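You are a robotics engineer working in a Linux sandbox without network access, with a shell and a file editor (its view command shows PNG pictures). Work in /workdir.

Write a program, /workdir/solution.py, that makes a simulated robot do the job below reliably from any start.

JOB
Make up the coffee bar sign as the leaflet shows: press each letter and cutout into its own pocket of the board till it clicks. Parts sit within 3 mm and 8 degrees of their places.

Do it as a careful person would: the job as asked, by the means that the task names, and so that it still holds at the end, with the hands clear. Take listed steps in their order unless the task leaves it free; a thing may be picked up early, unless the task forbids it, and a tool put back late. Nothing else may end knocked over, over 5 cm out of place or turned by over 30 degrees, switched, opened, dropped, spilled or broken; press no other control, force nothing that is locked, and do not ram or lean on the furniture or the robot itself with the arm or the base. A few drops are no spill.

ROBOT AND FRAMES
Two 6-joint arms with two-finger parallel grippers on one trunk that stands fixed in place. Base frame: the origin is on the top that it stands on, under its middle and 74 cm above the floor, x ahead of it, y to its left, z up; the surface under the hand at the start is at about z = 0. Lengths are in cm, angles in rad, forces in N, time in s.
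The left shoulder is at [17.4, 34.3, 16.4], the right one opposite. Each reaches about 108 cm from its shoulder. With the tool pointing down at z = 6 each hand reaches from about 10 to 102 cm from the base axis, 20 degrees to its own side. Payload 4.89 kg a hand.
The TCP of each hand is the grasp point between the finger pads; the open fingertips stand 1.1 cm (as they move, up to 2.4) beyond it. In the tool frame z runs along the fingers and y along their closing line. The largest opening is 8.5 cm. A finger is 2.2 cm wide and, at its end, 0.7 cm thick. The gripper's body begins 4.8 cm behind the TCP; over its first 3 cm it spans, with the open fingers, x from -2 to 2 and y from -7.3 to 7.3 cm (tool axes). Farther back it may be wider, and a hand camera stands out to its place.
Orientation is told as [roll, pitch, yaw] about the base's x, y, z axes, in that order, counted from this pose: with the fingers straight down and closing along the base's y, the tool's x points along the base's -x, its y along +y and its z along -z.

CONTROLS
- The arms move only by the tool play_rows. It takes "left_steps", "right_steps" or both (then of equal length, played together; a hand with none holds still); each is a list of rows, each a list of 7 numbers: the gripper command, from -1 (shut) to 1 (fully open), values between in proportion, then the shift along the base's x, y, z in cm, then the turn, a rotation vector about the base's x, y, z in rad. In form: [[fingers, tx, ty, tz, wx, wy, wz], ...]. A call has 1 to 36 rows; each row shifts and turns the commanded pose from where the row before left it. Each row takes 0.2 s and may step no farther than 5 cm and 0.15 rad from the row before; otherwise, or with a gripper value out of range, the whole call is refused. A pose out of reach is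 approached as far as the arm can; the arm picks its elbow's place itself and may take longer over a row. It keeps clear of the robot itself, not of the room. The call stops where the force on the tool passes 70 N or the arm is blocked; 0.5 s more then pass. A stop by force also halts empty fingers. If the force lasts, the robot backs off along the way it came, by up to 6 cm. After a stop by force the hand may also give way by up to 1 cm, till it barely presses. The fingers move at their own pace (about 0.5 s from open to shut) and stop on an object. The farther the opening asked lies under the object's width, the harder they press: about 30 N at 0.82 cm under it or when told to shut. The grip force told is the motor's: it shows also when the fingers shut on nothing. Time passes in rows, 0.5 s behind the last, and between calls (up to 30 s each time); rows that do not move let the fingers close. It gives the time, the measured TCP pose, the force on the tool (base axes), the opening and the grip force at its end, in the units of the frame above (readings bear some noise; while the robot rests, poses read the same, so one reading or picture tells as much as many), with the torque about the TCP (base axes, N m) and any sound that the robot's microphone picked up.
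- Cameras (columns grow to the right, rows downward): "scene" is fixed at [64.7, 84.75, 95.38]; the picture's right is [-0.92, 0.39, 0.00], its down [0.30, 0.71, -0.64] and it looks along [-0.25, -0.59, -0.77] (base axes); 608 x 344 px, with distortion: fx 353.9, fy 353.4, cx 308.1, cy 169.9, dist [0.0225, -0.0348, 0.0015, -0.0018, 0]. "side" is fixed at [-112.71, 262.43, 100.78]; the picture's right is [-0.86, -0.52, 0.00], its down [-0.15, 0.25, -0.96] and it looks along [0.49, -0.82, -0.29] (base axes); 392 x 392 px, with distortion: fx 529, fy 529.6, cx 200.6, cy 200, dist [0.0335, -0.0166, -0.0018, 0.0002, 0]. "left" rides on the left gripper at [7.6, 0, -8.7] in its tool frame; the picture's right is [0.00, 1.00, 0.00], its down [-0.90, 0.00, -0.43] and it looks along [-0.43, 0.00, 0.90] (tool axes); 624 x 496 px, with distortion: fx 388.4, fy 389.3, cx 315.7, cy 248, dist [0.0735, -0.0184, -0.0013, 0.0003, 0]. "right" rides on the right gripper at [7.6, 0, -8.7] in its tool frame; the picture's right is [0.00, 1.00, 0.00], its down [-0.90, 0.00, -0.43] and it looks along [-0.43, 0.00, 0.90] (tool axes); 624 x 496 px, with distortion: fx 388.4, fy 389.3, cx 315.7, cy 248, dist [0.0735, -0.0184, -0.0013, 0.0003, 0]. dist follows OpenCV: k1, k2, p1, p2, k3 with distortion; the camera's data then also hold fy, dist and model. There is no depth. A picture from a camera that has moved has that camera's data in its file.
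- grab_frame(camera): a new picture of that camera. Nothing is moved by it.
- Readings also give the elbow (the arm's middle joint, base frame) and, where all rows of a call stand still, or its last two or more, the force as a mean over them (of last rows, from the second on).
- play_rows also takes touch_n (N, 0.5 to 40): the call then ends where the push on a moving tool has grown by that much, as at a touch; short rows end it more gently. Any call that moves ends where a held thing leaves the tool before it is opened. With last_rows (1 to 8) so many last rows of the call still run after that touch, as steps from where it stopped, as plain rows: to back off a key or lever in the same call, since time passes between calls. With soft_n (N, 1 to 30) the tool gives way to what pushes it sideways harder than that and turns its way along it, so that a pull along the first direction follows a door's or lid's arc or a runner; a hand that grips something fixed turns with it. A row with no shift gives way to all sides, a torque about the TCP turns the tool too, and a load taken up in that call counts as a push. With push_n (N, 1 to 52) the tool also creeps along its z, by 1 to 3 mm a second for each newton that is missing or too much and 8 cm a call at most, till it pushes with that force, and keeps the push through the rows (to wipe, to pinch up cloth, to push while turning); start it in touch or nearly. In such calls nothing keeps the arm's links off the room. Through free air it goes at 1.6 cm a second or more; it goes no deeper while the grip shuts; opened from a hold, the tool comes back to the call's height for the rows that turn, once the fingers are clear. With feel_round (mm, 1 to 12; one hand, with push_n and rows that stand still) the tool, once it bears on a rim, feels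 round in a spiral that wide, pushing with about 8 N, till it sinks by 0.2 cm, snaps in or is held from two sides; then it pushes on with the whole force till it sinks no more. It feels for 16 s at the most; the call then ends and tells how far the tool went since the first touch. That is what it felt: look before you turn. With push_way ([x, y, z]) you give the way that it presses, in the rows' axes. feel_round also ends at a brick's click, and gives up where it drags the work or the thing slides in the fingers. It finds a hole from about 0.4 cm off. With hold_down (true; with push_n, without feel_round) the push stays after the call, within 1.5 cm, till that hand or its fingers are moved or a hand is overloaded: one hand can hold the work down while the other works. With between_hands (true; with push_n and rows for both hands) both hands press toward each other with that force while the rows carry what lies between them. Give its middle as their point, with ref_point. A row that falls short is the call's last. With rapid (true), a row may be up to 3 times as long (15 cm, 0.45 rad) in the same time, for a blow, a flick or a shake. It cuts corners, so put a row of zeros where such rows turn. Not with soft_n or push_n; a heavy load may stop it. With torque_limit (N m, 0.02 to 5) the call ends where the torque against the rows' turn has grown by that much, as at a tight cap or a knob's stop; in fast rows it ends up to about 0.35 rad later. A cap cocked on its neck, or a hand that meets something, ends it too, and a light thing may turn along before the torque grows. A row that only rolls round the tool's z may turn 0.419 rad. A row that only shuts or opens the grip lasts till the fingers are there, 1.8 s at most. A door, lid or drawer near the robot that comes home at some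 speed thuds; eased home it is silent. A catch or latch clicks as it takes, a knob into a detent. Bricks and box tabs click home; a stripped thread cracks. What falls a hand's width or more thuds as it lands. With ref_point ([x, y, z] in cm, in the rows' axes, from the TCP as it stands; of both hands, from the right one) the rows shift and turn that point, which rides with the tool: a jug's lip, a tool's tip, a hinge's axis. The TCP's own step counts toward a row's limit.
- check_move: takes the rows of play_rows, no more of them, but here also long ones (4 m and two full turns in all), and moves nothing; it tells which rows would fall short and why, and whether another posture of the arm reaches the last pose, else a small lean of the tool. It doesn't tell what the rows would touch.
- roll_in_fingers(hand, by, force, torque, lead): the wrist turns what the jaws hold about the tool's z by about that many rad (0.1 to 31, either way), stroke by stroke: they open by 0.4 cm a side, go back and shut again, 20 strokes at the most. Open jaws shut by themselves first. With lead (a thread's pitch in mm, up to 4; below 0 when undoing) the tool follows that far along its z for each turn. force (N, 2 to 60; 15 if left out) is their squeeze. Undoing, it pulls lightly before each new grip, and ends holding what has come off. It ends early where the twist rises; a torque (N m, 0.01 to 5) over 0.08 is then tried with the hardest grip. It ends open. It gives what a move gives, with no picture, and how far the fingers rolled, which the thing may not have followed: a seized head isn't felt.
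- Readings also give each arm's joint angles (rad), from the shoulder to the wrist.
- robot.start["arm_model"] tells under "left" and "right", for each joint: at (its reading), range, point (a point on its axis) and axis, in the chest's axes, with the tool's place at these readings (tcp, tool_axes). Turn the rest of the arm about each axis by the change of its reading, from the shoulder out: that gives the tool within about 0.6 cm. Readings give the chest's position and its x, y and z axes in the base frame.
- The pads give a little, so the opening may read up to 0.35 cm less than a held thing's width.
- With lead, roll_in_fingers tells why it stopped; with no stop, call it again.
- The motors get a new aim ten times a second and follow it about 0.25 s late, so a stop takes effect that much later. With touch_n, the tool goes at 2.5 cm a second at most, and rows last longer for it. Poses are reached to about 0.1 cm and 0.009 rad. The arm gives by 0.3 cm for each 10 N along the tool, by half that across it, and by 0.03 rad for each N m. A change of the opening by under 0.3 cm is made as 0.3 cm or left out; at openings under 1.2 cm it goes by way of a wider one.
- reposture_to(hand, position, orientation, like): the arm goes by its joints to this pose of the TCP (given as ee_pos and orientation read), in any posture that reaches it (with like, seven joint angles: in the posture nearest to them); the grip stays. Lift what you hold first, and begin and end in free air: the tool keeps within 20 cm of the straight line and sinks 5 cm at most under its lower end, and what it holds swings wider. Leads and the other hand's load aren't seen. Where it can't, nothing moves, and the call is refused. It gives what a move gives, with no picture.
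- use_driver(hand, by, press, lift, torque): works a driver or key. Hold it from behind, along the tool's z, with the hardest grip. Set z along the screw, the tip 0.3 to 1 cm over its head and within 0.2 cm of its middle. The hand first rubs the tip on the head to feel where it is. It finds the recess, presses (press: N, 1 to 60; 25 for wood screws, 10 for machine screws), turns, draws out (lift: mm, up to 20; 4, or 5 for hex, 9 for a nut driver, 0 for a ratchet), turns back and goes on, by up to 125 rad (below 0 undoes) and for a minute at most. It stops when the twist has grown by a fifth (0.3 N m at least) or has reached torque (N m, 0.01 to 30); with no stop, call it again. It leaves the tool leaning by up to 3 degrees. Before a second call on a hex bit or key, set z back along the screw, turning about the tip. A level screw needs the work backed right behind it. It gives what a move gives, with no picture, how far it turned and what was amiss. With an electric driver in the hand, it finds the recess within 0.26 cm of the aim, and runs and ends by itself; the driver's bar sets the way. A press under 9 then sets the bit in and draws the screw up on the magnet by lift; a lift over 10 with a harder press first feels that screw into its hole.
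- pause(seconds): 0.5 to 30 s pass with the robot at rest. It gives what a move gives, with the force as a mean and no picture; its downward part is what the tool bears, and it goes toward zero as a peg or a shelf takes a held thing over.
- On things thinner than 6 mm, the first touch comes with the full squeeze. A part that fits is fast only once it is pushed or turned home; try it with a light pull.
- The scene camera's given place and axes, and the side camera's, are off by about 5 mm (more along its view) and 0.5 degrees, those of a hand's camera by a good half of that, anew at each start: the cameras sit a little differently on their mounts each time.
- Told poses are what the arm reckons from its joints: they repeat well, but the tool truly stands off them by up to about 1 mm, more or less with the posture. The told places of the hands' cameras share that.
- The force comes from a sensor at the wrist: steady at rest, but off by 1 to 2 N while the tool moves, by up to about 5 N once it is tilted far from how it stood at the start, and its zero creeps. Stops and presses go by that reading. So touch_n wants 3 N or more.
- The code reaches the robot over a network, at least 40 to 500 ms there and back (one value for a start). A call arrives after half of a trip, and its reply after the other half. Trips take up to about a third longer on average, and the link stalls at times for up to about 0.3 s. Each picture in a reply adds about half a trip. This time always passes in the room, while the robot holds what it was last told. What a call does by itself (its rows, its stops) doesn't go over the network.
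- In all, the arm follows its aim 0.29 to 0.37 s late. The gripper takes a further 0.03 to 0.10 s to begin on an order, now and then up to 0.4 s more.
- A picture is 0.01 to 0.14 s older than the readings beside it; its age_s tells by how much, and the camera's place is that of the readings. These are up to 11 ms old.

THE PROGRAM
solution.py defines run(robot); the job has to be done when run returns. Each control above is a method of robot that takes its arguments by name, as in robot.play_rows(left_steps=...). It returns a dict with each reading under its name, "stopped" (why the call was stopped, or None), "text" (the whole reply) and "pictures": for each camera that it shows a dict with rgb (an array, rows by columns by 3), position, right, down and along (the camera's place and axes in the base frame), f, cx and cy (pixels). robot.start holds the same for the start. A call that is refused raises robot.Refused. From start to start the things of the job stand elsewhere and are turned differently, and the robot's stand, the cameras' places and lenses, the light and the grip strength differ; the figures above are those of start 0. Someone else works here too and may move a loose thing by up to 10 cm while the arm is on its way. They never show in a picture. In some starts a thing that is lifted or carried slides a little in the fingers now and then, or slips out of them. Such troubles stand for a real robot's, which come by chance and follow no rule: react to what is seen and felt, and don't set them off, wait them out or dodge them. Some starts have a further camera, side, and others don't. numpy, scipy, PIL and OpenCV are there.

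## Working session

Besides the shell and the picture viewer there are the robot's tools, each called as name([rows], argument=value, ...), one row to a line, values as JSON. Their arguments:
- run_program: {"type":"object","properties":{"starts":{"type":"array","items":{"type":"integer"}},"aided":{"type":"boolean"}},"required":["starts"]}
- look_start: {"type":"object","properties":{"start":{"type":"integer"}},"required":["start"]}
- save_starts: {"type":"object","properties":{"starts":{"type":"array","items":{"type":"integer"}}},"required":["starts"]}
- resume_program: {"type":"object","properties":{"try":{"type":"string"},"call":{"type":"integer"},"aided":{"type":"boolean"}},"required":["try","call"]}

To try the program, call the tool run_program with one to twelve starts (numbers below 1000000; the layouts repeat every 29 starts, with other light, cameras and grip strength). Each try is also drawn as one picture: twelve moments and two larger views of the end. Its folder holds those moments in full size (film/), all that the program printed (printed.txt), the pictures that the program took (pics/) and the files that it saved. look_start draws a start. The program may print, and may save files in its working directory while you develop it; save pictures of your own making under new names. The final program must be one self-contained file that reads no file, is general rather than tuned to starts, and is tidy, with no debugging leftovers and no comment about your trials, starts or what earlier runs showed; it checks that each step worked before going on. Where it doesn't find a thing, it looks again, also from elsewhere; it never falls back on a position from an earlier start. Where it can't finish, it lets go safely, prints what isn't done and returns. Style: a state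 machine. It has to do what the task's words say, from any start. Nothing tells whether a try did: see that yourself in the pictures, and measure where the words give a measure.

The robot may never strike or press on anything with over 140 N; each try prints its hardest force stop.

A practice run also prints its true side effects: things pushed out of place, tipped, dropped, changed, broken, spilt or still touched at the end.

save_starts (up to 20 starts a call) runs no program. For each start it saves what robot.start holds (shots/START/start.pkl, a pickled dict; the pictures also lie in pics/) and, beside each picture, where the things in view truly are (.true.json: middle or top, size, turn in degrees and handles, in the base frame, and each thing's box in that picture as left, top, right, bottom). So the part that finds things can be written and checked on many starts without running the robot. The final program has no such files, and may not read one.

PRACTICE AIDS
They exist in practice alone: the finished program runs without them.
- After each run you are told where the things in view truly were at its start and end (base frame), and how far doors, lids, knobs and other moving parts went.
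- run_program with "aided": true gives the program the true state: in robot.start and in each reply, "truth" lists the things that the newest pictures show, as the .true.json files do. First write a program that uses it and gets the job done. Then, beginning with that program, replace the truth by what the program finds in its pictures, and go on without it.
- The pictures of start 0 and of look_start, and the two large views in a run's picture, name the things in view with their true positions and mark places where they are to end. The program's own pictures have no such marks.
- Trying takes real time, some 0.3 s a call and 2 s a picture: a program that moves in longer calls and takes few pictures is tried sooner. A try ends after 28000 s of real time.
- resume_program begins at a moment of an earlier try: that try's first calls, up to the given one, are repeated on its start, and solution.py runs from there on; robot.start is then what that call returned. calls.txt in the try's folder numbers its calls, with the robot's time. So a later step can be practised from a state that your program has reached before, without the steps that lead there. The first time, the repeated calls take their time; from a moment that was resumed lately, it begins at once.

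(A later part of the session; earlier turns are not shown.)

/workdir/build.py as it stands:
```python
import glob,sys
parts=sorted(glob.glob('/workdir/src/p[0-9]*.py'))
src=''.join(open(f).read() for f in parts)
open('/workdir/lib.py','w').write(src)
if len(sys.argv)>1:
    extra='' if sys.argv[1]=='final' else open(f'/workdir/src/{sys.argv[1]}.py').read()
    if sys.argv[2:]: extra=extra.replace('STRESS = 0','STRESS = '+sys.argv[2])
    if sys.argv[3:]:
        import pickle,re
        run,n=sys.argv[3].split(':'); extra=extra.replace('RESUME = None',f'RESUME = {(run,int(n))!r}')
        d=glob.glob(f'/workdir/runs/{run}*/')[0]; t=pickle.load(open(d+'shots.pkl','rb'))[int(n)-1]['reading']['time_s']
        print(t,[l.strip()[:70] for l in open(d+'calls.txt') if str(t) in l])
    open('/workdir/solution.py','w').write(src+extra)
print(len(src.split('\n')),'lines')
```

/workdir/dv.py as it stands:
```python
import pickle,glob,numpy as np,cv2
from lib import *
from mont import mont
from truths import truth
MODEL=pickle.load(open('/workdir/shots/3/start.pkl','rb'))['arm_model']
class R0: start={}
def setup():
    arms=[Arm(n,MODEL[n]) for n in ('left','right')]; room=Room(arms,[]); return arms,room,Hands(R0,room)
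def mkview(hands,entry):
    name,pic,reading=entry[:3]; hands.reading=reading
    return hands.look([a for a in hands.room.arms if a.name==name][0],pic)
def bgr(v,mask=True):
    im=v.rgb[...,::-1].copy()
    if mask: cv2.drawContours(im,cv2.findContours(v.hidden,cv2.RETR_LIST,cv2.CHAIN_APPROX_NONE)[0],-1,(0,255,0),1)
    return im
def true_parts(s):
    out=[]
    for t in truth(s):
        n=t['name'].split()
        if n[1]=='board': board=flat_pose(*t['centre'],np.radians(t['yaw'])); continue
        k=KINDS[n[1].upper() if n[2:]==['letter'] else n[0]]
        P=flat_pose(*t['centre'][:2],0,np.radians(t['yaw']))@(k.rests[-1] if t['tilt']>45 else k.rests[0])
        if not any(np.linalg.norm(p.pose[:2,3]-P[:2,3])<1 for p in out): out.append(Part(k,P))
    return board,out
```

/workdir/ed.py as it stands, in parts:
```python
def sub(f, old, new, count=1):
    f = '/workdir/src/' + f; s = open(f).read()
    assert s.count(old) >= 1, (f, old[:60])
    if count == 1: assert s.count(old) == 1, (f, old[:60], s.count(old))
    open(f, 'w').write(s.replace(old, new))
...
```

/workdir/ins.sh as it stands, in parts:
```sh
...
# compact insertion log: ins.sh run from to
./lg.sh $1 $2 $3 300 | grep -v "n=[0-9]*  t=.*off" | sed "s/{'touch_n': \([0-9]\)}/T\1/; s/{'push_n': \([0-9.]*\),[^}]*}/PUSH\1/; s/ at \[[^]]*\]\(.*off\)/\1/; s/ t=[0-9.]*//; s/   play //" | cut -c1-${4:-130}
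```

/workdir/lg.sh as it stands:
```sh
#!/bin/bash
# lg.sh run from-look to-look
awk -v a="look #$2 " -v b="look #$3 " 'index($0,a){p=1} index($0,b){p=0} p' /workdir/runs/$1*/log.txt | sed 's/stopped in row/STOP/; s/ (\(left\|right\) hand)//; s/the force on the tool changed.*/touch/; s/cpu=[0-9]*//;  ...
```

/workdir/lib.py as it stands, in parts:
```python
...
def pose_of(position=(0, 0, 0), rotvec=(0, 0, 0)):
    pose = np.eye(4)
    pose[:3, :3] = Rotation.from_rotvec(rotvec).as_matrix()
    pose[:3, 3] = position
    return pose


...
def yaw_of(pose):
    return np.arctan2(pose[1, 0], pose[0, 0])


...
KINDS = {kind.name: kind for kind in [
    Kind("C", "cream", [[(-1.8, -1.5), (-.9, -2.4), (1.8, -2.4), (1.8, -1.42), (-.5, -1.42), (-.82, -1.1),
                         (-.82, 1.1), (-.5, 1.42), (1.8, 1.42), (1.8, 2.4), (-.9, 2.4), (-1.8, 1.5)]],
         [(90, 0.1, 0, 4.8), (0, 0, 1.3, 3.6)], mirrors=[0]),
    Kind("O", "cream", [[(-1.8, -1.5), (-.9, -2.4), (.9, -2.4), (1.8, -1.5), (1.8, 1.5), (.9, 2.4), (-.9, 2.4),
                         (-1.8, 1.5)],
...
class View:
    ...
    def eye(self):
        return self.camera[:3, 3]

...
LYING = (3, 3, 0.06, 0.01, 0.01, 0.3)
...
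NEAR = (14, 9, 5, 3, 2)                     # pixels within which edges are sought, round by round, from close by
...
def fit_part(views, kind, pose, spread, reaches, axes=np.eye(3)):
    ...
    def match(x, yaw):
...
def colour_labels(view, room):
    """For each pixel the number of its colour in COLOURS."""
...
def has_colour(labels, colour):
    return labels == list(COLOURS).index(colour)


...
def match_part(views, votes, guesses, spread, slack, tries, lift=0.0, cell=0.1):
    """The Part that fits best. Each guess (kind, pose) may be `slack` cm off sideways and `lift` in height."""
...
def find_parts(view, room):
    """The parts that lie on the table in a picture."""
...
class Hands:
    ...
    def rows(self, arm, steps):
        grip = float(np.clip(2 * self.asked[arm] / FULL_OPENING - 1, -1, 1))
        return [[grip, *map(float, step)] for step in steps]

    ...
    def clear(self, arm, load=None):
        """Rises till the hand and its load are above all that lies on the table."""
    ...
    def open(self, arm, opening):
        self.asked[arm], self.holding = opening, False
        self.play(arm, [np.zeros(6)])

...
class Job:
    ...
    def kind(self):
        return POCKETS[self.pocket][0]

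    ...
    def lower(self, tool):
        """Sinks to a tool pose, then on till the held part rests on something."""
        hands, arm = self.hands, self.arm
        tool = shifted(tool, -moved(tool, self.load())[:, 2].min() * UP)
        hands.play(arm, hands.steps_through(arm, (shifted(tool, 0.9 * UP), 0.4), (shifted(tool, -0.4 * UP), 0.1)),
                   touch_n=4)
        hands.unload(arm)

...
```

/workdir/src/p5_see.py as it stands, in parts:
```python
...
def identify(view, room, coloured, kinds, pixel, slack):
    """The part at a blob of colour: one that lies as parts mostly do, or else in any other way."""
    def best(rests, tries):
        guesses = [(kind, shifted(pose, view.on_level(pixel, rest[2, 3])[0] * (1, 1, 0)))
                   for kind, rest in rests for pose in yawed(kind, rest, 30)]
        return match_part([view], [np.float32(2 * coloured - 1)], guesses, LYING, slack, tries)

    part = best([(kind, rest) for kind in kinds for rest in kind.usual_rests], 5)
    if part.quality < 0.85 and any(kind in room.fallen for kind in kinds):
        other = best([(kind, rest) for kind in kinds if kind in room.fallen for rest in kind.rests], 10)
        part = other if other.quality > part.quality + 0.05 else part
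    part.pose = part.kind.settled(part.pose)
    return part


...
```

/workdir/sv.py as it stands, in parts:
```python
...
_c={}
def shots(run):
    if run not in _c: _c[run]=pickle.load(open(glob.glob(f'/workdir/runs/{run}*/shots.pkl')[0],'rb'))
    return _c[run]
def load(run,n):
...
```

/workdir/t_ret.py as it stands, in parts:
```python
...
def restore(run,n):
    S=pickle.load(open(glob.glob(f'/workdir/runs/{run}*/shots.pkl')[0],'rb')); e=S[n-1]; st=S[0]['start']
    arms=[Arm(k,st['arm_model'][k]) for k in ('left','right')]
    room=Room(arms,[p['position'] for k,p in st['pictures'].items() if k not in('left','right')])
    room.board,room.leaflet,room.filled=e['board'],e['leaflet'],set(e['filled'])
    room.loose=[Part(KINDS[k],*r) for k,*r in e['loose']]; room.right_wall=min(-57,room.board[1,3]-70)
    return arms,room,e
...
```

```bash
cd /workdir && ./lg.sh 035_start219 66 78 190 | grep -v "^approach\|^choose\|   play.*op=8.5\|note_parts $" | sed "s/ F=\[[^]]*\]//; s/ t=[0-9.]*//; s/{'touch_n': \([0-9]\)}/T\1/" | grep -v "play . n=[34]  at" | head -90
```

```text
   look #66 right
      near fit [-0.052,-0.02,-0.081,-0.0,-0.002,-0.006] 0.86 123
   play r n=1  at [30.73,-25.3,3.13] op=4.8  
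   look #67 right
      near fit [-0.039,-0.015,-0.037,-0.001,-0.003,0.008] 0.81 102
carry [6 B] 
   play r n=32  at [35.88,20.57,7.47] op=4.8  
STRESS drop [-2.27,5.69,0.0] [-0.81,-0.11]
lost_hold [6 B] 
   play r n=1  at [31.15,25.97,7.48] op=6.0  
   play r n=2  at [31.14,25.97,10.5] op=6.0  
!!! SETBACK B the part slipped from the fingers
locate [6 B] 
   look #68 right
      fit_board [0.039,0.067,-0.023,-0.001,-0.0,-0.0] 0.95 256
      note_parts steam:0.65@[20.9,18.6] bean:0.77@[22.5,28.7] saucer:0.72@[40.5,30.1]z[0.0,1.0,-0.0,0.6] B:0.71@[29.0,31.7]
   play r n=1  at [31.15,24.67,21.89] op=6.6  
   play r n=5  at [29.19,31.52,10.04] op=6.6  
look_below [6 B] 
   look #69 right
      note_parts bean:0.71@[22.5,28.7] saucer:0.74@[40.6,30.2]z[0.0,1.0,-0.0,0.6] B:0.69@[29.1,31.7]
take [6 B]  w=4.8 op=6.6 pocket=6 tilt=0
   play r n=15 T6 at [29.23,31.54,3.11] op=6.6  
   look #70 right
      near fit [-0.017,0.063,-0.056,0.001,-0.001,0.003] 0.82 118
   play r n=1  at [29.23,31.54,3.11] op=4.8  
   look #71 right
      near fit [-0.01,0.003,-0.038,-0.002,-0.001,0.001] 0.81 99
carry [6 B] 
   play r n=27  at [36.03,20.67,7.67] op=4.8  
align [6 B] 
   look #72 right
      fit_held [0.012,-0.006,-0.007,-0.002,-0.021,-0.002]
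      fit_board [0.087,0.009,0.01,-0.001,0.0,0.0] 0.88 205
insert [6 B] 
   play r n=5 T6 at [35.96,20.62,5.91] op=4.8 off [-0.056,-0.001,1.408,-0.001,-0.001,-0.003]  
   play r n=14 T4 at [35.95,20.64,4.94] op=4.8 off [-0.066,0.019,0.438,-0.001,-0.001,-0.003] STOP 12: touch
   play r n=12 T4 at [36.05,20.43,4.95] op=4.8 off [0.034,-0.191,0.448,-0.001,-0.001,-0.003] STOP 9: touch
   play r n=12 T4 at [35.98,20.7,4.88] op=4.8 off [-0.036,0.079,0.378,0.001,-0.001,0.005] STOP 8: touch
   play r n=6 {'push_n': 8.0,'push_way': [0,0,-1]} at [35.97,20.68,4.87] op=4.8 off [-0.046,0.059,0.368,0.003,-0.003,0.004]  
   play r n=8 T4 at [36.16,20.65,4.95] op=4.8 off [0.144,0.029,0.448,-0.004,0.002,-0.0] STOP 5: touch
   play r n=12 T4 at [35.9,20.55,4.94] op=4.8 off [-0.116,-0.071,0.438,-0.004,0.002,-0.0] STOP 8: touch
   play r n=12 T4 at [35.98,20.61,4.94] op=4.8 off [-0.036,-0.011,0.438,0.003,-0.005,-0.001] STOP 9: touch
   play r n=12 T4 at [36.03,20.35,4.96] op=4.8 off [0.014,-0.271,0.458,0.003,0.007,-0.0] STOP 7: touch
   play r n=12 T4 at [36.04,20.86,4.9] op=4.8 off [0.024,0.239,0.398,-0.002,0.002,-0.0] STOP 9: touch
   play r n=6 {'push_n': 8.0,'push_way': [0,0,-1]} at [36.03,20.85,4.88] op=4.8 off [0.014,0.229,0.378,0.003,-0.003,-0.003]  
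   play r n=8 T4 at [35.91,20.4,4.93] op=4.8 off [-0.106,-0.221,0.428,-0.0,-0.001,-0.002] STOP 5: touch
   play r n=12 T4 at [36.1,20.72,4.92] op=4.8 off [0.084,0.099,0.418,-0.004,0.002,0.005] STOP 9: touch
   play r n=12 T4 at [36.14,20.47,4.93] op=4.8 off [0.124,-0.151,0.428,-0.004,0.0,0.005] STOP 8: touch
   play r n=12 T4 at [35.86,20.73,4.92] op=4.8 off [-0.156,0.109,0.418,0.001,-0.006,-0.004] STOP 8: touch
   play r n=11 T4 at [36.25,20.52,4.96] op=4.8 off [0.234,-0.101,0.458,0.003,0.006,-0.003] STOP 8: touch
   play r n=12 T4 at [35.73,20.59,4.92] op=4.8 off [-0.286,-0.031,0.418,-0.002,-0.001,0.005] STOP 8: touch
   play r n=12 T4 at [36.07,20.24,4.92] op=4.8 off [0.054,-0.381,0.418,-0.002,-0.001,-0.003] STOP 9: touch
   play r n=11 T4 at [36.04,20.94,4.9] op=4.8 off [0.024,0.319,0.398,-0.001,-0.002,0.004] STOP 8: touch
   play r n=6 {'push_n': 8.0,'push_way': [0,0,-1]} at [36.04,20.94,4.89] op=4.8 off [0.024,0.319,0.388,0.001,-0.003,0.004]  
   play r n=8 T4 at [35.88,20.36,4.94] op=4.8 off [-0.136,-0.261,0.438,0.003,0.002,-0.002] STOP 6: touch
   play r n=12 T4 at [36.16,20.81,4.9] op=4.8 off [0.144,0.189,0.398,0.003,0.002,-0.002] STOP 9: touch
   play r n=6 {'push_n': 8.0,'push_way': [0,0,-1]} at [36.15,20.83,4.88] op=4.8 off [0.134,0.209,0.378,0.001,-0.003,-0.006]  
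   play r n=8 T4 at [36.12,20.33,4.92] op=4.8 off [0.104,-0.291,0.418,-0.004,0.004,0.005] STOP 5: touch
   play r n=11 T4 at [35.89,20.89,4.92] op=4.8 off [-0.126,0.269,0.418,0.001,-0.003,0.003] STOP 8: touch
withdraw [6 B] 
!!! SETBACK B the part did not go into its pocket
   play r n=2  at [35.9,20.87,7.71] op=4.8  
put_aside [6 B] 
carry [6 B] 
   play r n=7  at [14.99,9.11,7.61] op=4.8  
set_down [6 B] 
   play r n=22 T4 at [15.01,9.12,3.14] op=4.8 STOP 21: touch
   play r n=1  at [15.01,9.12,3.13] op=5.68  
   play r n=2  at [15.02,9.13,6.51] op=5.68  
   play r n=1  at [15.02,9.13,6.5] op=6.6  
   play r n=2  at [14.98,9.13,10.04] op=6.6  
look_below [6 B] 
   look #73 right
      note_parts B:0.73@[15.0,9.0]
take [6 B]  w=4.8 op=6.6 pocket=6 tilt=0
   play r n=15 T6 at [15.0,9.16,3.09] op=6.6  
   look #74 right
      near fit [0.02,-0.057,-0.062,-0.007,-0.001,-0.004] 0.77 111
   play r n=1  at [15.0,9.16,3.1] op=4.8  
   look #75 right
      near fit [0.011,-0.034,-0.034,-0.007,-0.0,0.005] 0.73 90
carry [6 B] 
   play r n=7  at [36.04,20.65,7.61] op=4.8  
align [6 B] 
   look #76 right
      fit_held [-0.003,-0.011,-0.018,-0.001,-0.013,-0.005]
      fit_board [-0.024,0.026,0.029,-0.0,0.0,-0.001] 0.87 205
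insert [6 B] 
   play r n=5 T6 at [36.0,20.74,5.79] op=4.8 off [-0.006,0.07,1.289,0.002,-0.005,0.001]  
```

```bash
cd /workdir && cat > t_bb.py <<'EOF'
from sv import *
run=sys.argv[1]; name=sys.argv[2]; k=KINDS[name]
for n in map(int,sys.argv[3:]):
    e,room,hands,arm,v=load(run,n)
    t=[t for t in e['truth'] if name.lower() in t['name'].split()[:2]]
    ps=[p for p in find_parts(v,room) if p.kind is k]
    if not ps or not t: print(n,e['state'],t[:1] and (t[0]['centre'],t[0]['yaw'],t[0]['tilt'])); continue
    p=ps[0]; out=[]
    for flip in (np.eye(4),pose_of(rotvec=(np.pi,0,0))):
        pose,share,count=fit_part([v],k,p.pose@flip,LYING,NEAR[2:]); 
        q=match_part([v],[np.float32(2*has_colour(colour_labels(v,room),k.colour)-1)],[(k,pose)],LYING,0.2,1).quality
        out.append(f'z{pose[2,2]:+.0f} share {share:.2f} q {q:.2f}')
    print(n,e['state'],t[0]['centre'],t[0]['yaw'],t[0]['tilt'],f'found z{p.pose[2,2]:+.0f} q={p.quality:.2f}',out)
EOF
python t_bb.py 035_start219 B 65 68 69 73 78 81 86 91 96 100 | cut -c1-200; ./lg.sh 035_start219 95 135 150 | grep -v "^approach\|^choose\|   play\|note_parts $\|fit_board\|near fit\|   look" | head -70
```

```text
65 look_below [30.9, -25.2, 1.0] 24.0 0 found z+1 q=0.75 ['z+1 share 0.85 q 0.76', 'z-1 share 0.74 q 0.65']
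68 locate [29.1, 31.7, 1.0] 119.0 180 found z+1 q=0.71 ['z+1 share 0.85 q 0.71', 'z-1 share 0.87 q 0.73']
69 look_below [29.1, 31.7, 1.0] 119.0 180 found z+1 q=0.69 ['z+1 share 0.82 q 0.70', 'z-1 share 0.86 q 0.73']
73 look_below [14.9, 9.0, 1.0] -90.0 180 found z+1 q=0.73 ['z+1 share 0.81 q 0.75', 'z-1 share 0.85 q 0.79']
78 look_below [14.8, 3.0, 1.0] -60.0 180 found z+1 q=0.78 ['z+1 share 0.83 q 0.78', 'z-1 share 0.88 q 0.85']
81 look_below [14.9, -3.0, 1.0] -60.0 180 found z+1 q=0.79 ['z+1 share 0.85 q 0.80', 'z-1 share 0.90 q 0.86']
86 look_below [29.9, 39.1, 1.0] -60.0 180 found z+1 q=0.80 ['z+1 share 0.84 q 0.82', 'z-1 share 0.88 q 0.87']
91 look_below [14.9, 9.1, 1.0] -90.0 180 found z+1 q=0.75 ['z+1 share 0.82 q 0.75', 'z-1 share 0.87 q 0.80']
96 look_below [15.0, 3.1, 1.0] -60.0 180 found z-1 q=0.85 ['z-1 share 0.91 q 0.87', 'z+1 share 0.86 q 0.81']
100 look_below [14.9, -2.9, 1.8] -62.0 90 found z+0 q=0.68 ['z+0 share 0.87 q 0.69', 'z-0 share 0.85 q 0.67']
      fit_held [-0.001,0.001,-0.022,-0.003,-0.01,0.0]
insert [6 B] 
withdraw [6 B] 
!!! SETBACK B the part did not go into its pocket
put_aside [6 B] 
carry [6 B] 
set_down [6 B] 
look_below [6 B] 
      note_parts B:0.85@[15.1,3.1]z[0.0,0.0,-1.0,1.0]
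look_below [6 B] 
      note_parts steam:0.71@[21.0,18.7] B:0.82@[15.1,3.1]z[0.0,0.0,-1.0,1.0]
take [6 B]  w=4.8 op=6.6 pocket=None tilt=45
carry [6 B] 
set_down [6 B] 
look_below [6 B] 
      note_parts B:0.68@[14.9,-2.9]z[1.0,0.0,0.0,1.8]
take [6 B]  w=4.8 op=6.6 pocket=None tilt=0
carry [6 B] 
set_down [6 B] 
look_below [6 B] 
      note_parts R:0.80@[13.9,-22.0] B:0.91@[15.0,-9.1]z[1.0,0.0,0.0,1.8]
take [6 B]  w=4.8 op=6.6 pocket=None tilt=45
carry [6 B] 
set_down [6 B] 
look_below [6 B] 
      note_parts steam:0.67@[20.9,18.7] B:0.71@[14.9,9.1]
take [6 B]  w=4.8 op=6.6 pocket=6 tilt=0
carry [6 B] 
align [6 B] 
      fit_held [-0.003,0.003,0.001,0.002,0.0,0.001]
insert [6 B] 
press [6 B] 
release [6 B] 
look_below [7 A] 
      note_parts A:0.88@[30.3,-12.5]
take [7 A]  w=4.8 op=6.6 pocket=7 tilt=0
carry [7 A] 
STRESS drop [-1.62,7.41,0.0] [0.0,0.0]
lost_hold [7 A] 
!!! SETBACK A the part slipped from the fingers
locate [7 A] 
      note_parts bean:0.76@[22.5,28.7] saucer:0.79@[40.6,30.2]z[0.0,1.0,-0.0,0.6] cup:0.83@[43.7,40.8] A:0.62@[33.5,27.1]z[-1.0,0.0,0.0,1.8]
      stray_place [33.13,28.31,2.6]
      stray_place [33.43,27.41,2.6]
      find_stray q=0.67 [33.52,27.05,1.83] tilt 90 yaw 17 table=True seat=False true [([33.4,27.0,1.8],-175.0,90)]
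look_below [7 A] 
      note_parts bean:0.70@[22.5,28.7] saucer:0.73@[40.6,30.2]z[0.0,1.0,-0.0,0.6] cup:0.78@[43.7,40.9]
take [7 A]  w=4.8 op=6.6 pocket=None tilt=35
carry [7 A] 
set_down [7 A] 
look_below [7 A] 
      note_parts A:0.74@[14.9,3.1]
take [7 A]  w=4.8 op=6.6 pocket=7 tilt=0
carry [7 A] 
       {'stopped': 'STOP 3: the held thing left the tool; the commanded pose is now the measured one','stopped in row 3 (right hand)': 'the held thing
lost_hold [7 A] 
!!! SETBACK A the part slipped from the fingers
locate [7 A] 
      note_parts steam:0.73@[20.9,18.7] bean:0.70@[22.6,28.7] A:0.78@[15.2,2.9]
look_below [7 A] 
      note_parts steam:0.68@[20.9,18.7] A:0.73@[15.3,2.9]
take [7 A]  w=4.8 op=6.6 pocket=7 tilt=0
carry [7 A] 
align [7 A] 
      fit_held [-0.035,0.008,0.007,0.01,-0.002,0.004]
insert [7 A] 
press [7 A] 
release [7 A] 
      is_seated 7 True
press_home [7 A] 
```

```bash
cd /workdir && cat > t_bias2.py <<'EOF'
from sv import *
import sv, os, lib
from multiprocessing import Pool
def work(d):
    run=os.path.basename(d); S=shots(run); rows=[]; calls=[]
    mp=lib.match_part
    def spy(*a,**k):
        out=mp(*a,**k); calls.append((a[5],out.kind,out.pose.copy(),out.quality,out.distance)); return out
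    lib.match_part=spy
    for e in S:
        if e['state'] not in ('look_below','locate') or e['kind'] not in e['fallen'] or not e['truth']: continue
        _,room,hands,arm,v=load(run,e['n']); calls.clear(); find_parts(v,room)
        for a,b in zip(calls,calls[1:]):
            if a[0]==5 and b[0]==10 and max(a[3],b[3])>.35:
                t=min(e['truth'],key=lambda t:np.linalg.norm(np.array(t['centre'])[:2]-b[2][:2,3]))
                if np.linalg.norm(np.array(t['centre'])[:2]-b[2][:2,3])>2: continue
                def ok(c):
                    tilts=[np.degrees(np.arccos((c[2]@s)[2,2].clip(-1,1))) for s in c[1].symmetries]
                    return c[1].name.lower() in t['name'].split()[:2] and min(abs(x-t['tilt']) for x in tilts)<10 and abs(c[2][2,3]-t['centre'][2])<.2
                rows.append((run[-3:],e['n'],t['name'],ok(a),ok(b),round(b[3]-a[3],3),round(a[3],2),round(a[4])))
    lib.match_part=mp; sv._c.clear(); return rows
if __name__=='__main__':
    with Pool(2) as P: R=sum(P.map(work,sorted(glob.glob('runs/03[35]_start*')),1),[])
    print(len(R),'both ok',sum(r[3] and r[4] for r in R),'both bad',[(r[0],r[1],r[2],r[6]) for r in R if not r[3] and not r[4]][:12])
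    print('only usual right',[r for r in R if r[3] and not r[4] and r[5]>-.02])
    print('only other right',[r for r in R if r[4] and not r[3] and r[5]<.1])
EOF
export OMP_NUM_THREADS=1 OPENBLAS_NUM_THREADS=1; time timeout 560 python t_bias2.py | sed 's/np\.\(float64\|float32\|False_\|True_\)//g' | cut -c1-2500
```

```text
403 both ok 214 both bad [('211', 50, 'cream f letter', (0.19)), ('211', 60, 'cream e letter', (0.47)), ('211', 95, 'yellow r letter', (0.5)), ('211', 107, 'yellow r letter', (0.44)), ('212', 18, 'cream e letter', (0.26)), ('212', 23, 'cream e letter', (0.62)), ('212', 34, 'cream e letter', (0.42)), ('212', 38, 'cream e letter', (0.69)), ('213', 39, 'cream e letter', (0.21)), ('213', 42, 'cream e letter', (0.28)), ('214', 18, 'cream c letter', (0.44)), ('214', 20, 'cream c letter', (0.39))]
only usual right [('211', 19, 'cream e letter', , False, (-0.001), (0.7), 47), ('211', 158, 'steam cutout', , , (0.132), (0.34), 38), ('212', 43, 'cream e letter', , False, (0.08), (0.35), 19), ('213', 41, 'cream e letter', , False, (-0.014), (0.77), 38), ('213', 51, 'cream e letter', , False, (0.054), (0.73), 22), ('214', 64, 'cream e letter', , False, (0.013), (0.49), 44), ('215', 68, 'cream e letter', , False, (0.012), (0.73), 40), ('215', 229, 'steam cutout', , , (0.198), (0.52), 58), ('219', 14, 'cream f letter', , False, (0.016), (0.45), 51), ('219', 33, 'cream e letter', , False, (0.013), (0.81), 51), ('221', 13, 'cream o letter', , False, (-0.007), (0.54), 45)]
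only other right [('219', 68, 'yellow b letter', , , (0.016), (0.71), 33), ('219', 69, 'yellow b letter', , , (0.03), (0.69), 19), ('219', 73, 'yellow b letter', , , (0.029), (0.73), 19), ('219', 78, 'yellow b letter', , , (0.045), (0.78), 19), ('219', 81, 'yellow b letter', , , (0.043), (0.79), 19), ('219', 86, 'yellow b letter', , , (0.047), (0.8), 19), ('219', 91, 'yellow b letter', , , (0.032), (0.75), 19), ('219', 96, 'yellow b letter', , , (0.052), (0.8), 19), ('219', 97, 'yellow b letter', , , (0.087), (0.73), 20)]
real	3m16.850s
user	6m9.393s
sys	0m5.946s
```

```bash
cd /workdir && python - <<'EOF'
from ed import *
sub('p5_see.py','if part.quality < 0.85 and any(','if part.quality < 0.9 and any(')
sub('p5_see.py','other.quality > part.quality + 0.05','other.quality > part.quality + 0.015')
EOF
python build.py; ./lg.sh 035_start218 44 54 170 | grep -v "^choose\|   play\|note_parts $\|fit_board\|near fit" | head -40; echo; ./lg.sh 035_start221 153 173 170 | grep -v "^approach\|^choose\|   play.*op=8.5\|note_parts $\|fit_board\|near fit\|   look\|{'stopped" | sed "s/ F=\[[^]]*\]//; s/ t=[0-9.]*//; s/{'touch_n': \([0-9]\)}/T\1/" | head -70
```

```text
2239 lines
   look #44 left
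carry [3 F] 
align [3 F] 
   look #45 left
      fit_held [0.013,-0.008,0.002,0.003,-0.009,0.002]
insert [3 F] 
press [3 F] 
release [3 F] 
approach [4 E] 
look_below [4 E] 
   look #46 left
      note_parts steam:0.85@[43.1,38.5] bean:0.71@[43.6,43.0] E:0.87@[37.5,41.7] cup:0.82@[30.0,44.9] saucer:0.87@[40.5,50.2]z[0.0,1.0,-0.0,0.6]
approach [4 E] 
take [4 E]  w=4.8 op=6.6 pocket=4 tilt=0
   look #47 left
   look #48 left
carry [4 E] 
align [4 E] 
   look #49 left
      fit_held [-0.005,-0.007,-0.001,0.006,-0.002,0.003]
insert [4 E] 
press [4 E] 
release [4 E] 
approach [5 E] 
!!! SETBACK E no hand can bring the part to its pocket
approach [5 E] 
locate [5 E] 
   look #50 left
      note_parts bean:0.80@[52.5,-6.8]
      stray_place None
   look #51 left
      note_parts bean:0.75@[52.7,-6.7]
      stray_place [57.41,15.42,2.6]
   look #52 left
   look #53 left

   play l n=1  at [50.14,-25.43,3.33] op=3.65  
carry [12 steam] 
   play l n=3  at [50.08,-25.4,7.84] op=3.65  
   play l n=11  at [20.71,6.06,7.75] op=3.65  
   play l n=1  at [20.37,6.25,7.71] op=3.65  
STRESS drop [-0.3,0.17,0.0] [1.72,-1.55]
   play l n=3  at [25.56,1.57,7.75] op=4.25  
lost_hold [12 steam] 
   play l n=1  at [25.55,1.58,7.74] op=4.85  
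   play l n=2  at [25.59,1.56,10.81] op=4.85  
!!! SETBACK steam the part slipped from the fingers
locate [12 steam] 
      note_parts bean:0.75@[41.8,28.8]
      stray_place [21.04,6.9,2.6]
      stray_place [20.54,6.4,2.6]
      find_stray q=0.57 [20.4,6.2,2.76] tilt 0 yaw 173 table=False seat=False true [([20.4,6.2,2.8],173.0,0),([23.4,5.8,2.3],175.0,0),([36.8,33.8,1.0],129.0,0)]
   play l n=1  at [22.82,8.73,14.8] op=5.05  
   play l n=9  at [20.42,6.13,12.02] op=5.05  
take [12 steam]  w=3.62 op=5.0 pocket=None tilt=0
   play l n=15 T6 at [20.4,6.19,5.02] op=5.05  
   play l n=1  at [20.4,6.19,5.01] op=3.65  
lift_stray [12 steam] 
   play l n=16 T8 at [20.4,6.18,6.49] op=3.65  
carry [12 steam] 
   play l n=1  at [20.37,6.21,7.74] op=3.65  
   play l n=6  at [21.01,-15.78,7.59] op=2.33 STOP 6: the held thing left the tool; the commanded p 
lost_hold [12 steam] 
   play l n=1  at [21.01,-15.75,7.6] op=4.25  
   play l n=2  at [21.02,-15.77,10.54] op=4.25  
!!! SETBACK steam the part slipped from the fingers
locate [12 steam] 
      note_parts steam:0.92@[20.5,-17.0]z[-1.0,0.1,0.0,0.7]
   play l n=1  at [22.05,-16.26,21.97] op=5.45  
   play l n=20  at [36.89,33.8,10.14] op=5.45  
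look_below [12 steam] 
      note_parts steam:0.88@[36.8,33.8] bean:0.78@[41.8,28.7]
take [12 steam]  w=3.62 op=5.4 pocket=12 tilt=0
   play l n=15 T6 at [36.73,33.79,3.24] op=5.45  
   play l n=1  at [36.74,33.79,3.27] op=3.65  
carry [12 steam] 
   play l n=3  at [36.69,33.78,7.79] op=3.65  
   play l n=18  at [35.88,27.68,7.74] op=2.33 STOP 5: the held thing left the tool; the commanded p 
lost_hold [12 steam] 
   play l n=1  at [35.89,27.67,7.73] op=4.25  
   play l n=2  at [35.88,27.67,10.78] op=4.25  
!!! SETBACK steam the part slipped from the fingers
locate [12 steam] 
      note_parts steam:0.93@[36.5,31.7] bean:0.83@[41.8,28.8]
   play l n=1  at [35.9,28.88,21.88] op=5.45  
   play l n=4  at [36.58,31.61,10.2] op=5.45  
look_below [12 steam] 
      note_parts steam:0.82@[36.5,31.5] bean:0.73@[41.8,28.6]
take [12 steam]  w=3.62 op=5.4 pocket=12 tilt=0
   play l n=15 T6 at [36.48,31.49,3.25] op=5.45  
   play l n=1  at [36.48,31.49,3.26] op=3.65  
carry [12 steam] 
   play l n=3  at [36.5,31.47,7.78] op=2.33 STOP 3: the held thing left the tool; the commanded p 
lost_hold [12 steam] 
   play l n=1  at [36.51,31.47,7.78] op=4.25  
   play l n=2  at [36.47,31.47,10.8] op=4.25  
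!!! SETBACK steam the part slipped from the fingers
locate [12 steam] 
      note_parts steam:0.76@[38.4,31.9]z[-1.0,0.1,0.0,0.7] bean:0.86@[41.9,28.8]
   play l n=1  at [36.96,32.53,21.89] op=3.73  
   play l n=10  at [38.43,31.89,9.81] op=3.73  
look_below [12 steam] 
      note_parts steam:0.91@[38.4,31.8]z[-1.0,0.1,0.0,0.7] bean:0.79@[41.8,28.7]
take [12 steam]  w=1.9 op=3.7 pocket=None tilt=0
   play l n=15 T6 at [38.38,31.87,2.93] op=3.73  
   play l n=1  at [38.38,31.88,2.93] op=1.93  
```

```bash
cd /workdir && cat > t_slip.py <<'EOF'
import glob,re,collections
N=collections.Counter(); B=collections.Counter(); per=collections.defaultdict(list)
for d in sorted(glob.glob('runs/02[2-9]_*')+glob.glob('runs/03*')):
    try: L=open(d+'/log.txt').read()
    except: continue
    for blk in re.split(r'\n(?=take )',L)[1:]:
        m=re.match(r'take \[\d+ (\w+)\].* w=(\S+)',blk)
        if not m or '\ncarry' not in blk: continue
        c=blk.split('\ncarry',1)[1]; c=re.split(r'\n(?:insert|set_down|approach|choose)',c)[0]
        if 'STRESS' in c: continue
        key=(m[1],round(float(m[2]),1)); N[key]+=1
        if 'slipped' in c or 'turned in' in c or 'slid too' in c: B[key]+=1; per[d[5:]].append(m[1])
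for k in sorted(N): 
    if N[k]>8: print(k,N[k],B[k],end=' | ')
print(); print(dict(per))
EOF
python t_slip.py | cut -c1-2500
```

```text
('A', 4.8) 65 2 | ('B', 4.8) 56 0 | ('C', 4.8) 54 0 | ('E', 4.8) 112 3 | ('F', 3.6) 13 1 | ('F', 4.8) 120 2 | ('O', 4.8) 63 0 | ('R', 4.8) 52 1 | ('bean', 2.5) 109 3 | ('bean', 3.6) 12 0 | ('cup', 3.8) 16 1 | ('cup', 5.7) 54 5 | ('saucer', 1.2) 76 0 | ('saucer', 1.9) 43 0 | ('saucer', 5.6) 84 2 | ('steam', 1.4) 9 0 | ('steam', 3.6) 184 11 | 
{'022_start177': ['E', 'R', 'cup'], '022_start182': ['bean'], '022_start183': ['steam', 'steam'], '022_start186': ['cup'], '022_start189': ['E'], '023_start189': ['cup', 'cup', 'steam'], '023_start191': ['steam'], '023_start192': ['bean'], '023_start194': ['steam'], '030_start194': ['steam'], '030_start197': ['F', 'saucer', 'bean'], '030_start198': ['E', 'cup'], '031_start184': ['F', 'F'], '031_start203': ['steam', 'steam'], '032_start208': ['C'], '035_start219': ['A', 'A'], '035_start221': ['saucer', 'cup', 'steam', 'steam', 'steam']}
```

```bash
cd /workdir && python - <<'EOF'
from t_ret import *
arms,room,e=restore('035_start218',49)
print([(p.kind.name,p.pose[:3,3].round(1).tolist(),round(p.quality,2)) for p in room.loose]); print(room.leaflet[:2,3],yaw_of(room.leaflet))
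EOF
./lg.sh 035_start218 1 14 170 | grep "note_parts" | cut -c1-220;  ./lg.sh 035_start218 53 62 170 | grep -v "^choose\|   play\|note_parts $\|fit_board\|near fit" | head -20
```

```text
[('steam', [12.2, -1.4, 1.0], np.float64(0.81)), ('R', [23.2, -21.7, 1.0], np.float64(0.75)), ('A', [23.6, -4.7, 0.9], np.float64(0.71)), ('E', [42.0, 61.2, 1.0], np.float64(0.93)), ('E', [59.1, 5.5, 1.0], np.float64(0.54)), ('bean', [52.3, -6.7, 1.0], np.float64(0.74)), ('B', [44.6, -10.5, 1.0], np.float64(0.78)), ('steam', [42.4, -2.5, 1.0], np.float64(0.81)), ('steam', [43.1, 38.5, 0.9], np.float64(0.85)), ('bean', [43.6, 43.0, 1.0], np.float64(0.71)), ('cup', [30.0, 44.9, 0.9], np.float64(0.82)), ('saucer', [40.5, 50.2, 0.6], np.float64(0.87))]
[57.17790749 24.7325997 ] -0.03749999999999996
      note_parts steam:0.90@[42.3,-2.7] bean:0.65@[52.4,-6.9] E:0.36@[36.0,-30.0] O:0.85@[29.6,-14.2] O:0.42@[36.7,41.0] A:0.75@[23.6,-4.7] B:0.71@[44.7,-10.8]
      note_parts steam:0.60@[42.9,38.3] bean:0.68@[43.5,42.6] E:0.85@[37.4,41.5] saucer:0.37@[29.9,42.4] saucer:0.65@[40.4,49.6]z[0.0,1.0,-0.0,0.6]
      note_parts steam:0.81@[12.2,-1.4] steam:0.80@[42.3,-2.7] bean:0.72@[52.3,-7.0] F:0.88@[35.2,-29.8] O:0.90@[29.6,-14.2] R:0.75@[23.2,-21.7] A:0.71@[23.6,-4.7] B:0.81
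      note_parts steam:0.91@[43.1,38.7] bean:0.74@[43.6,43.1] F:0.82@[16.0,58.2] C:0.85@[22.5,47.5] E:0.93@[37.5,41.8] E:0.93@[42.0,61.2] cup:0.90@[30.1,44.9] saucer:0.92
      note_parts C:0.84@[22.4,47.4] F:0.73@[16.0,58.1] cup:0.70@[30.0,44.9]
      note_parts C:0.79@[22.4,47.4] F:0.72@[16.0,58.1]
      note_parts C:0.86@[30.1,59.4] F:0.81@[16.0,58.2]
   look #53 left
   look #54 left
   look #55 left
      stray_place None
approach [5 E] 
look_below [5 E] 
   look #56 left
      note_parts E:0.92@[42.0,61.1]
approach [5 E] 
take [5 E]  w=4.8 op=6.6 pocket=5 tilt=0
   look #57 left
   look #58 left
carry [5 E] 
align [5 E] 
   look #59 left
      fit_held [-0.006,0.008,-0.006,0.003,-0.005,-0.001]
insert [5 E] 
press [5 E] 
release [5 E] 
approach [6 B] 
```

```bash
cd /workdir && python build.py dev_log 0.45; df -h /workdir | tail -1; du -sh runs
```

```text
2239 lines
/dev/vda        252G  8.4G   73G  11% /
6.5G	runs
```

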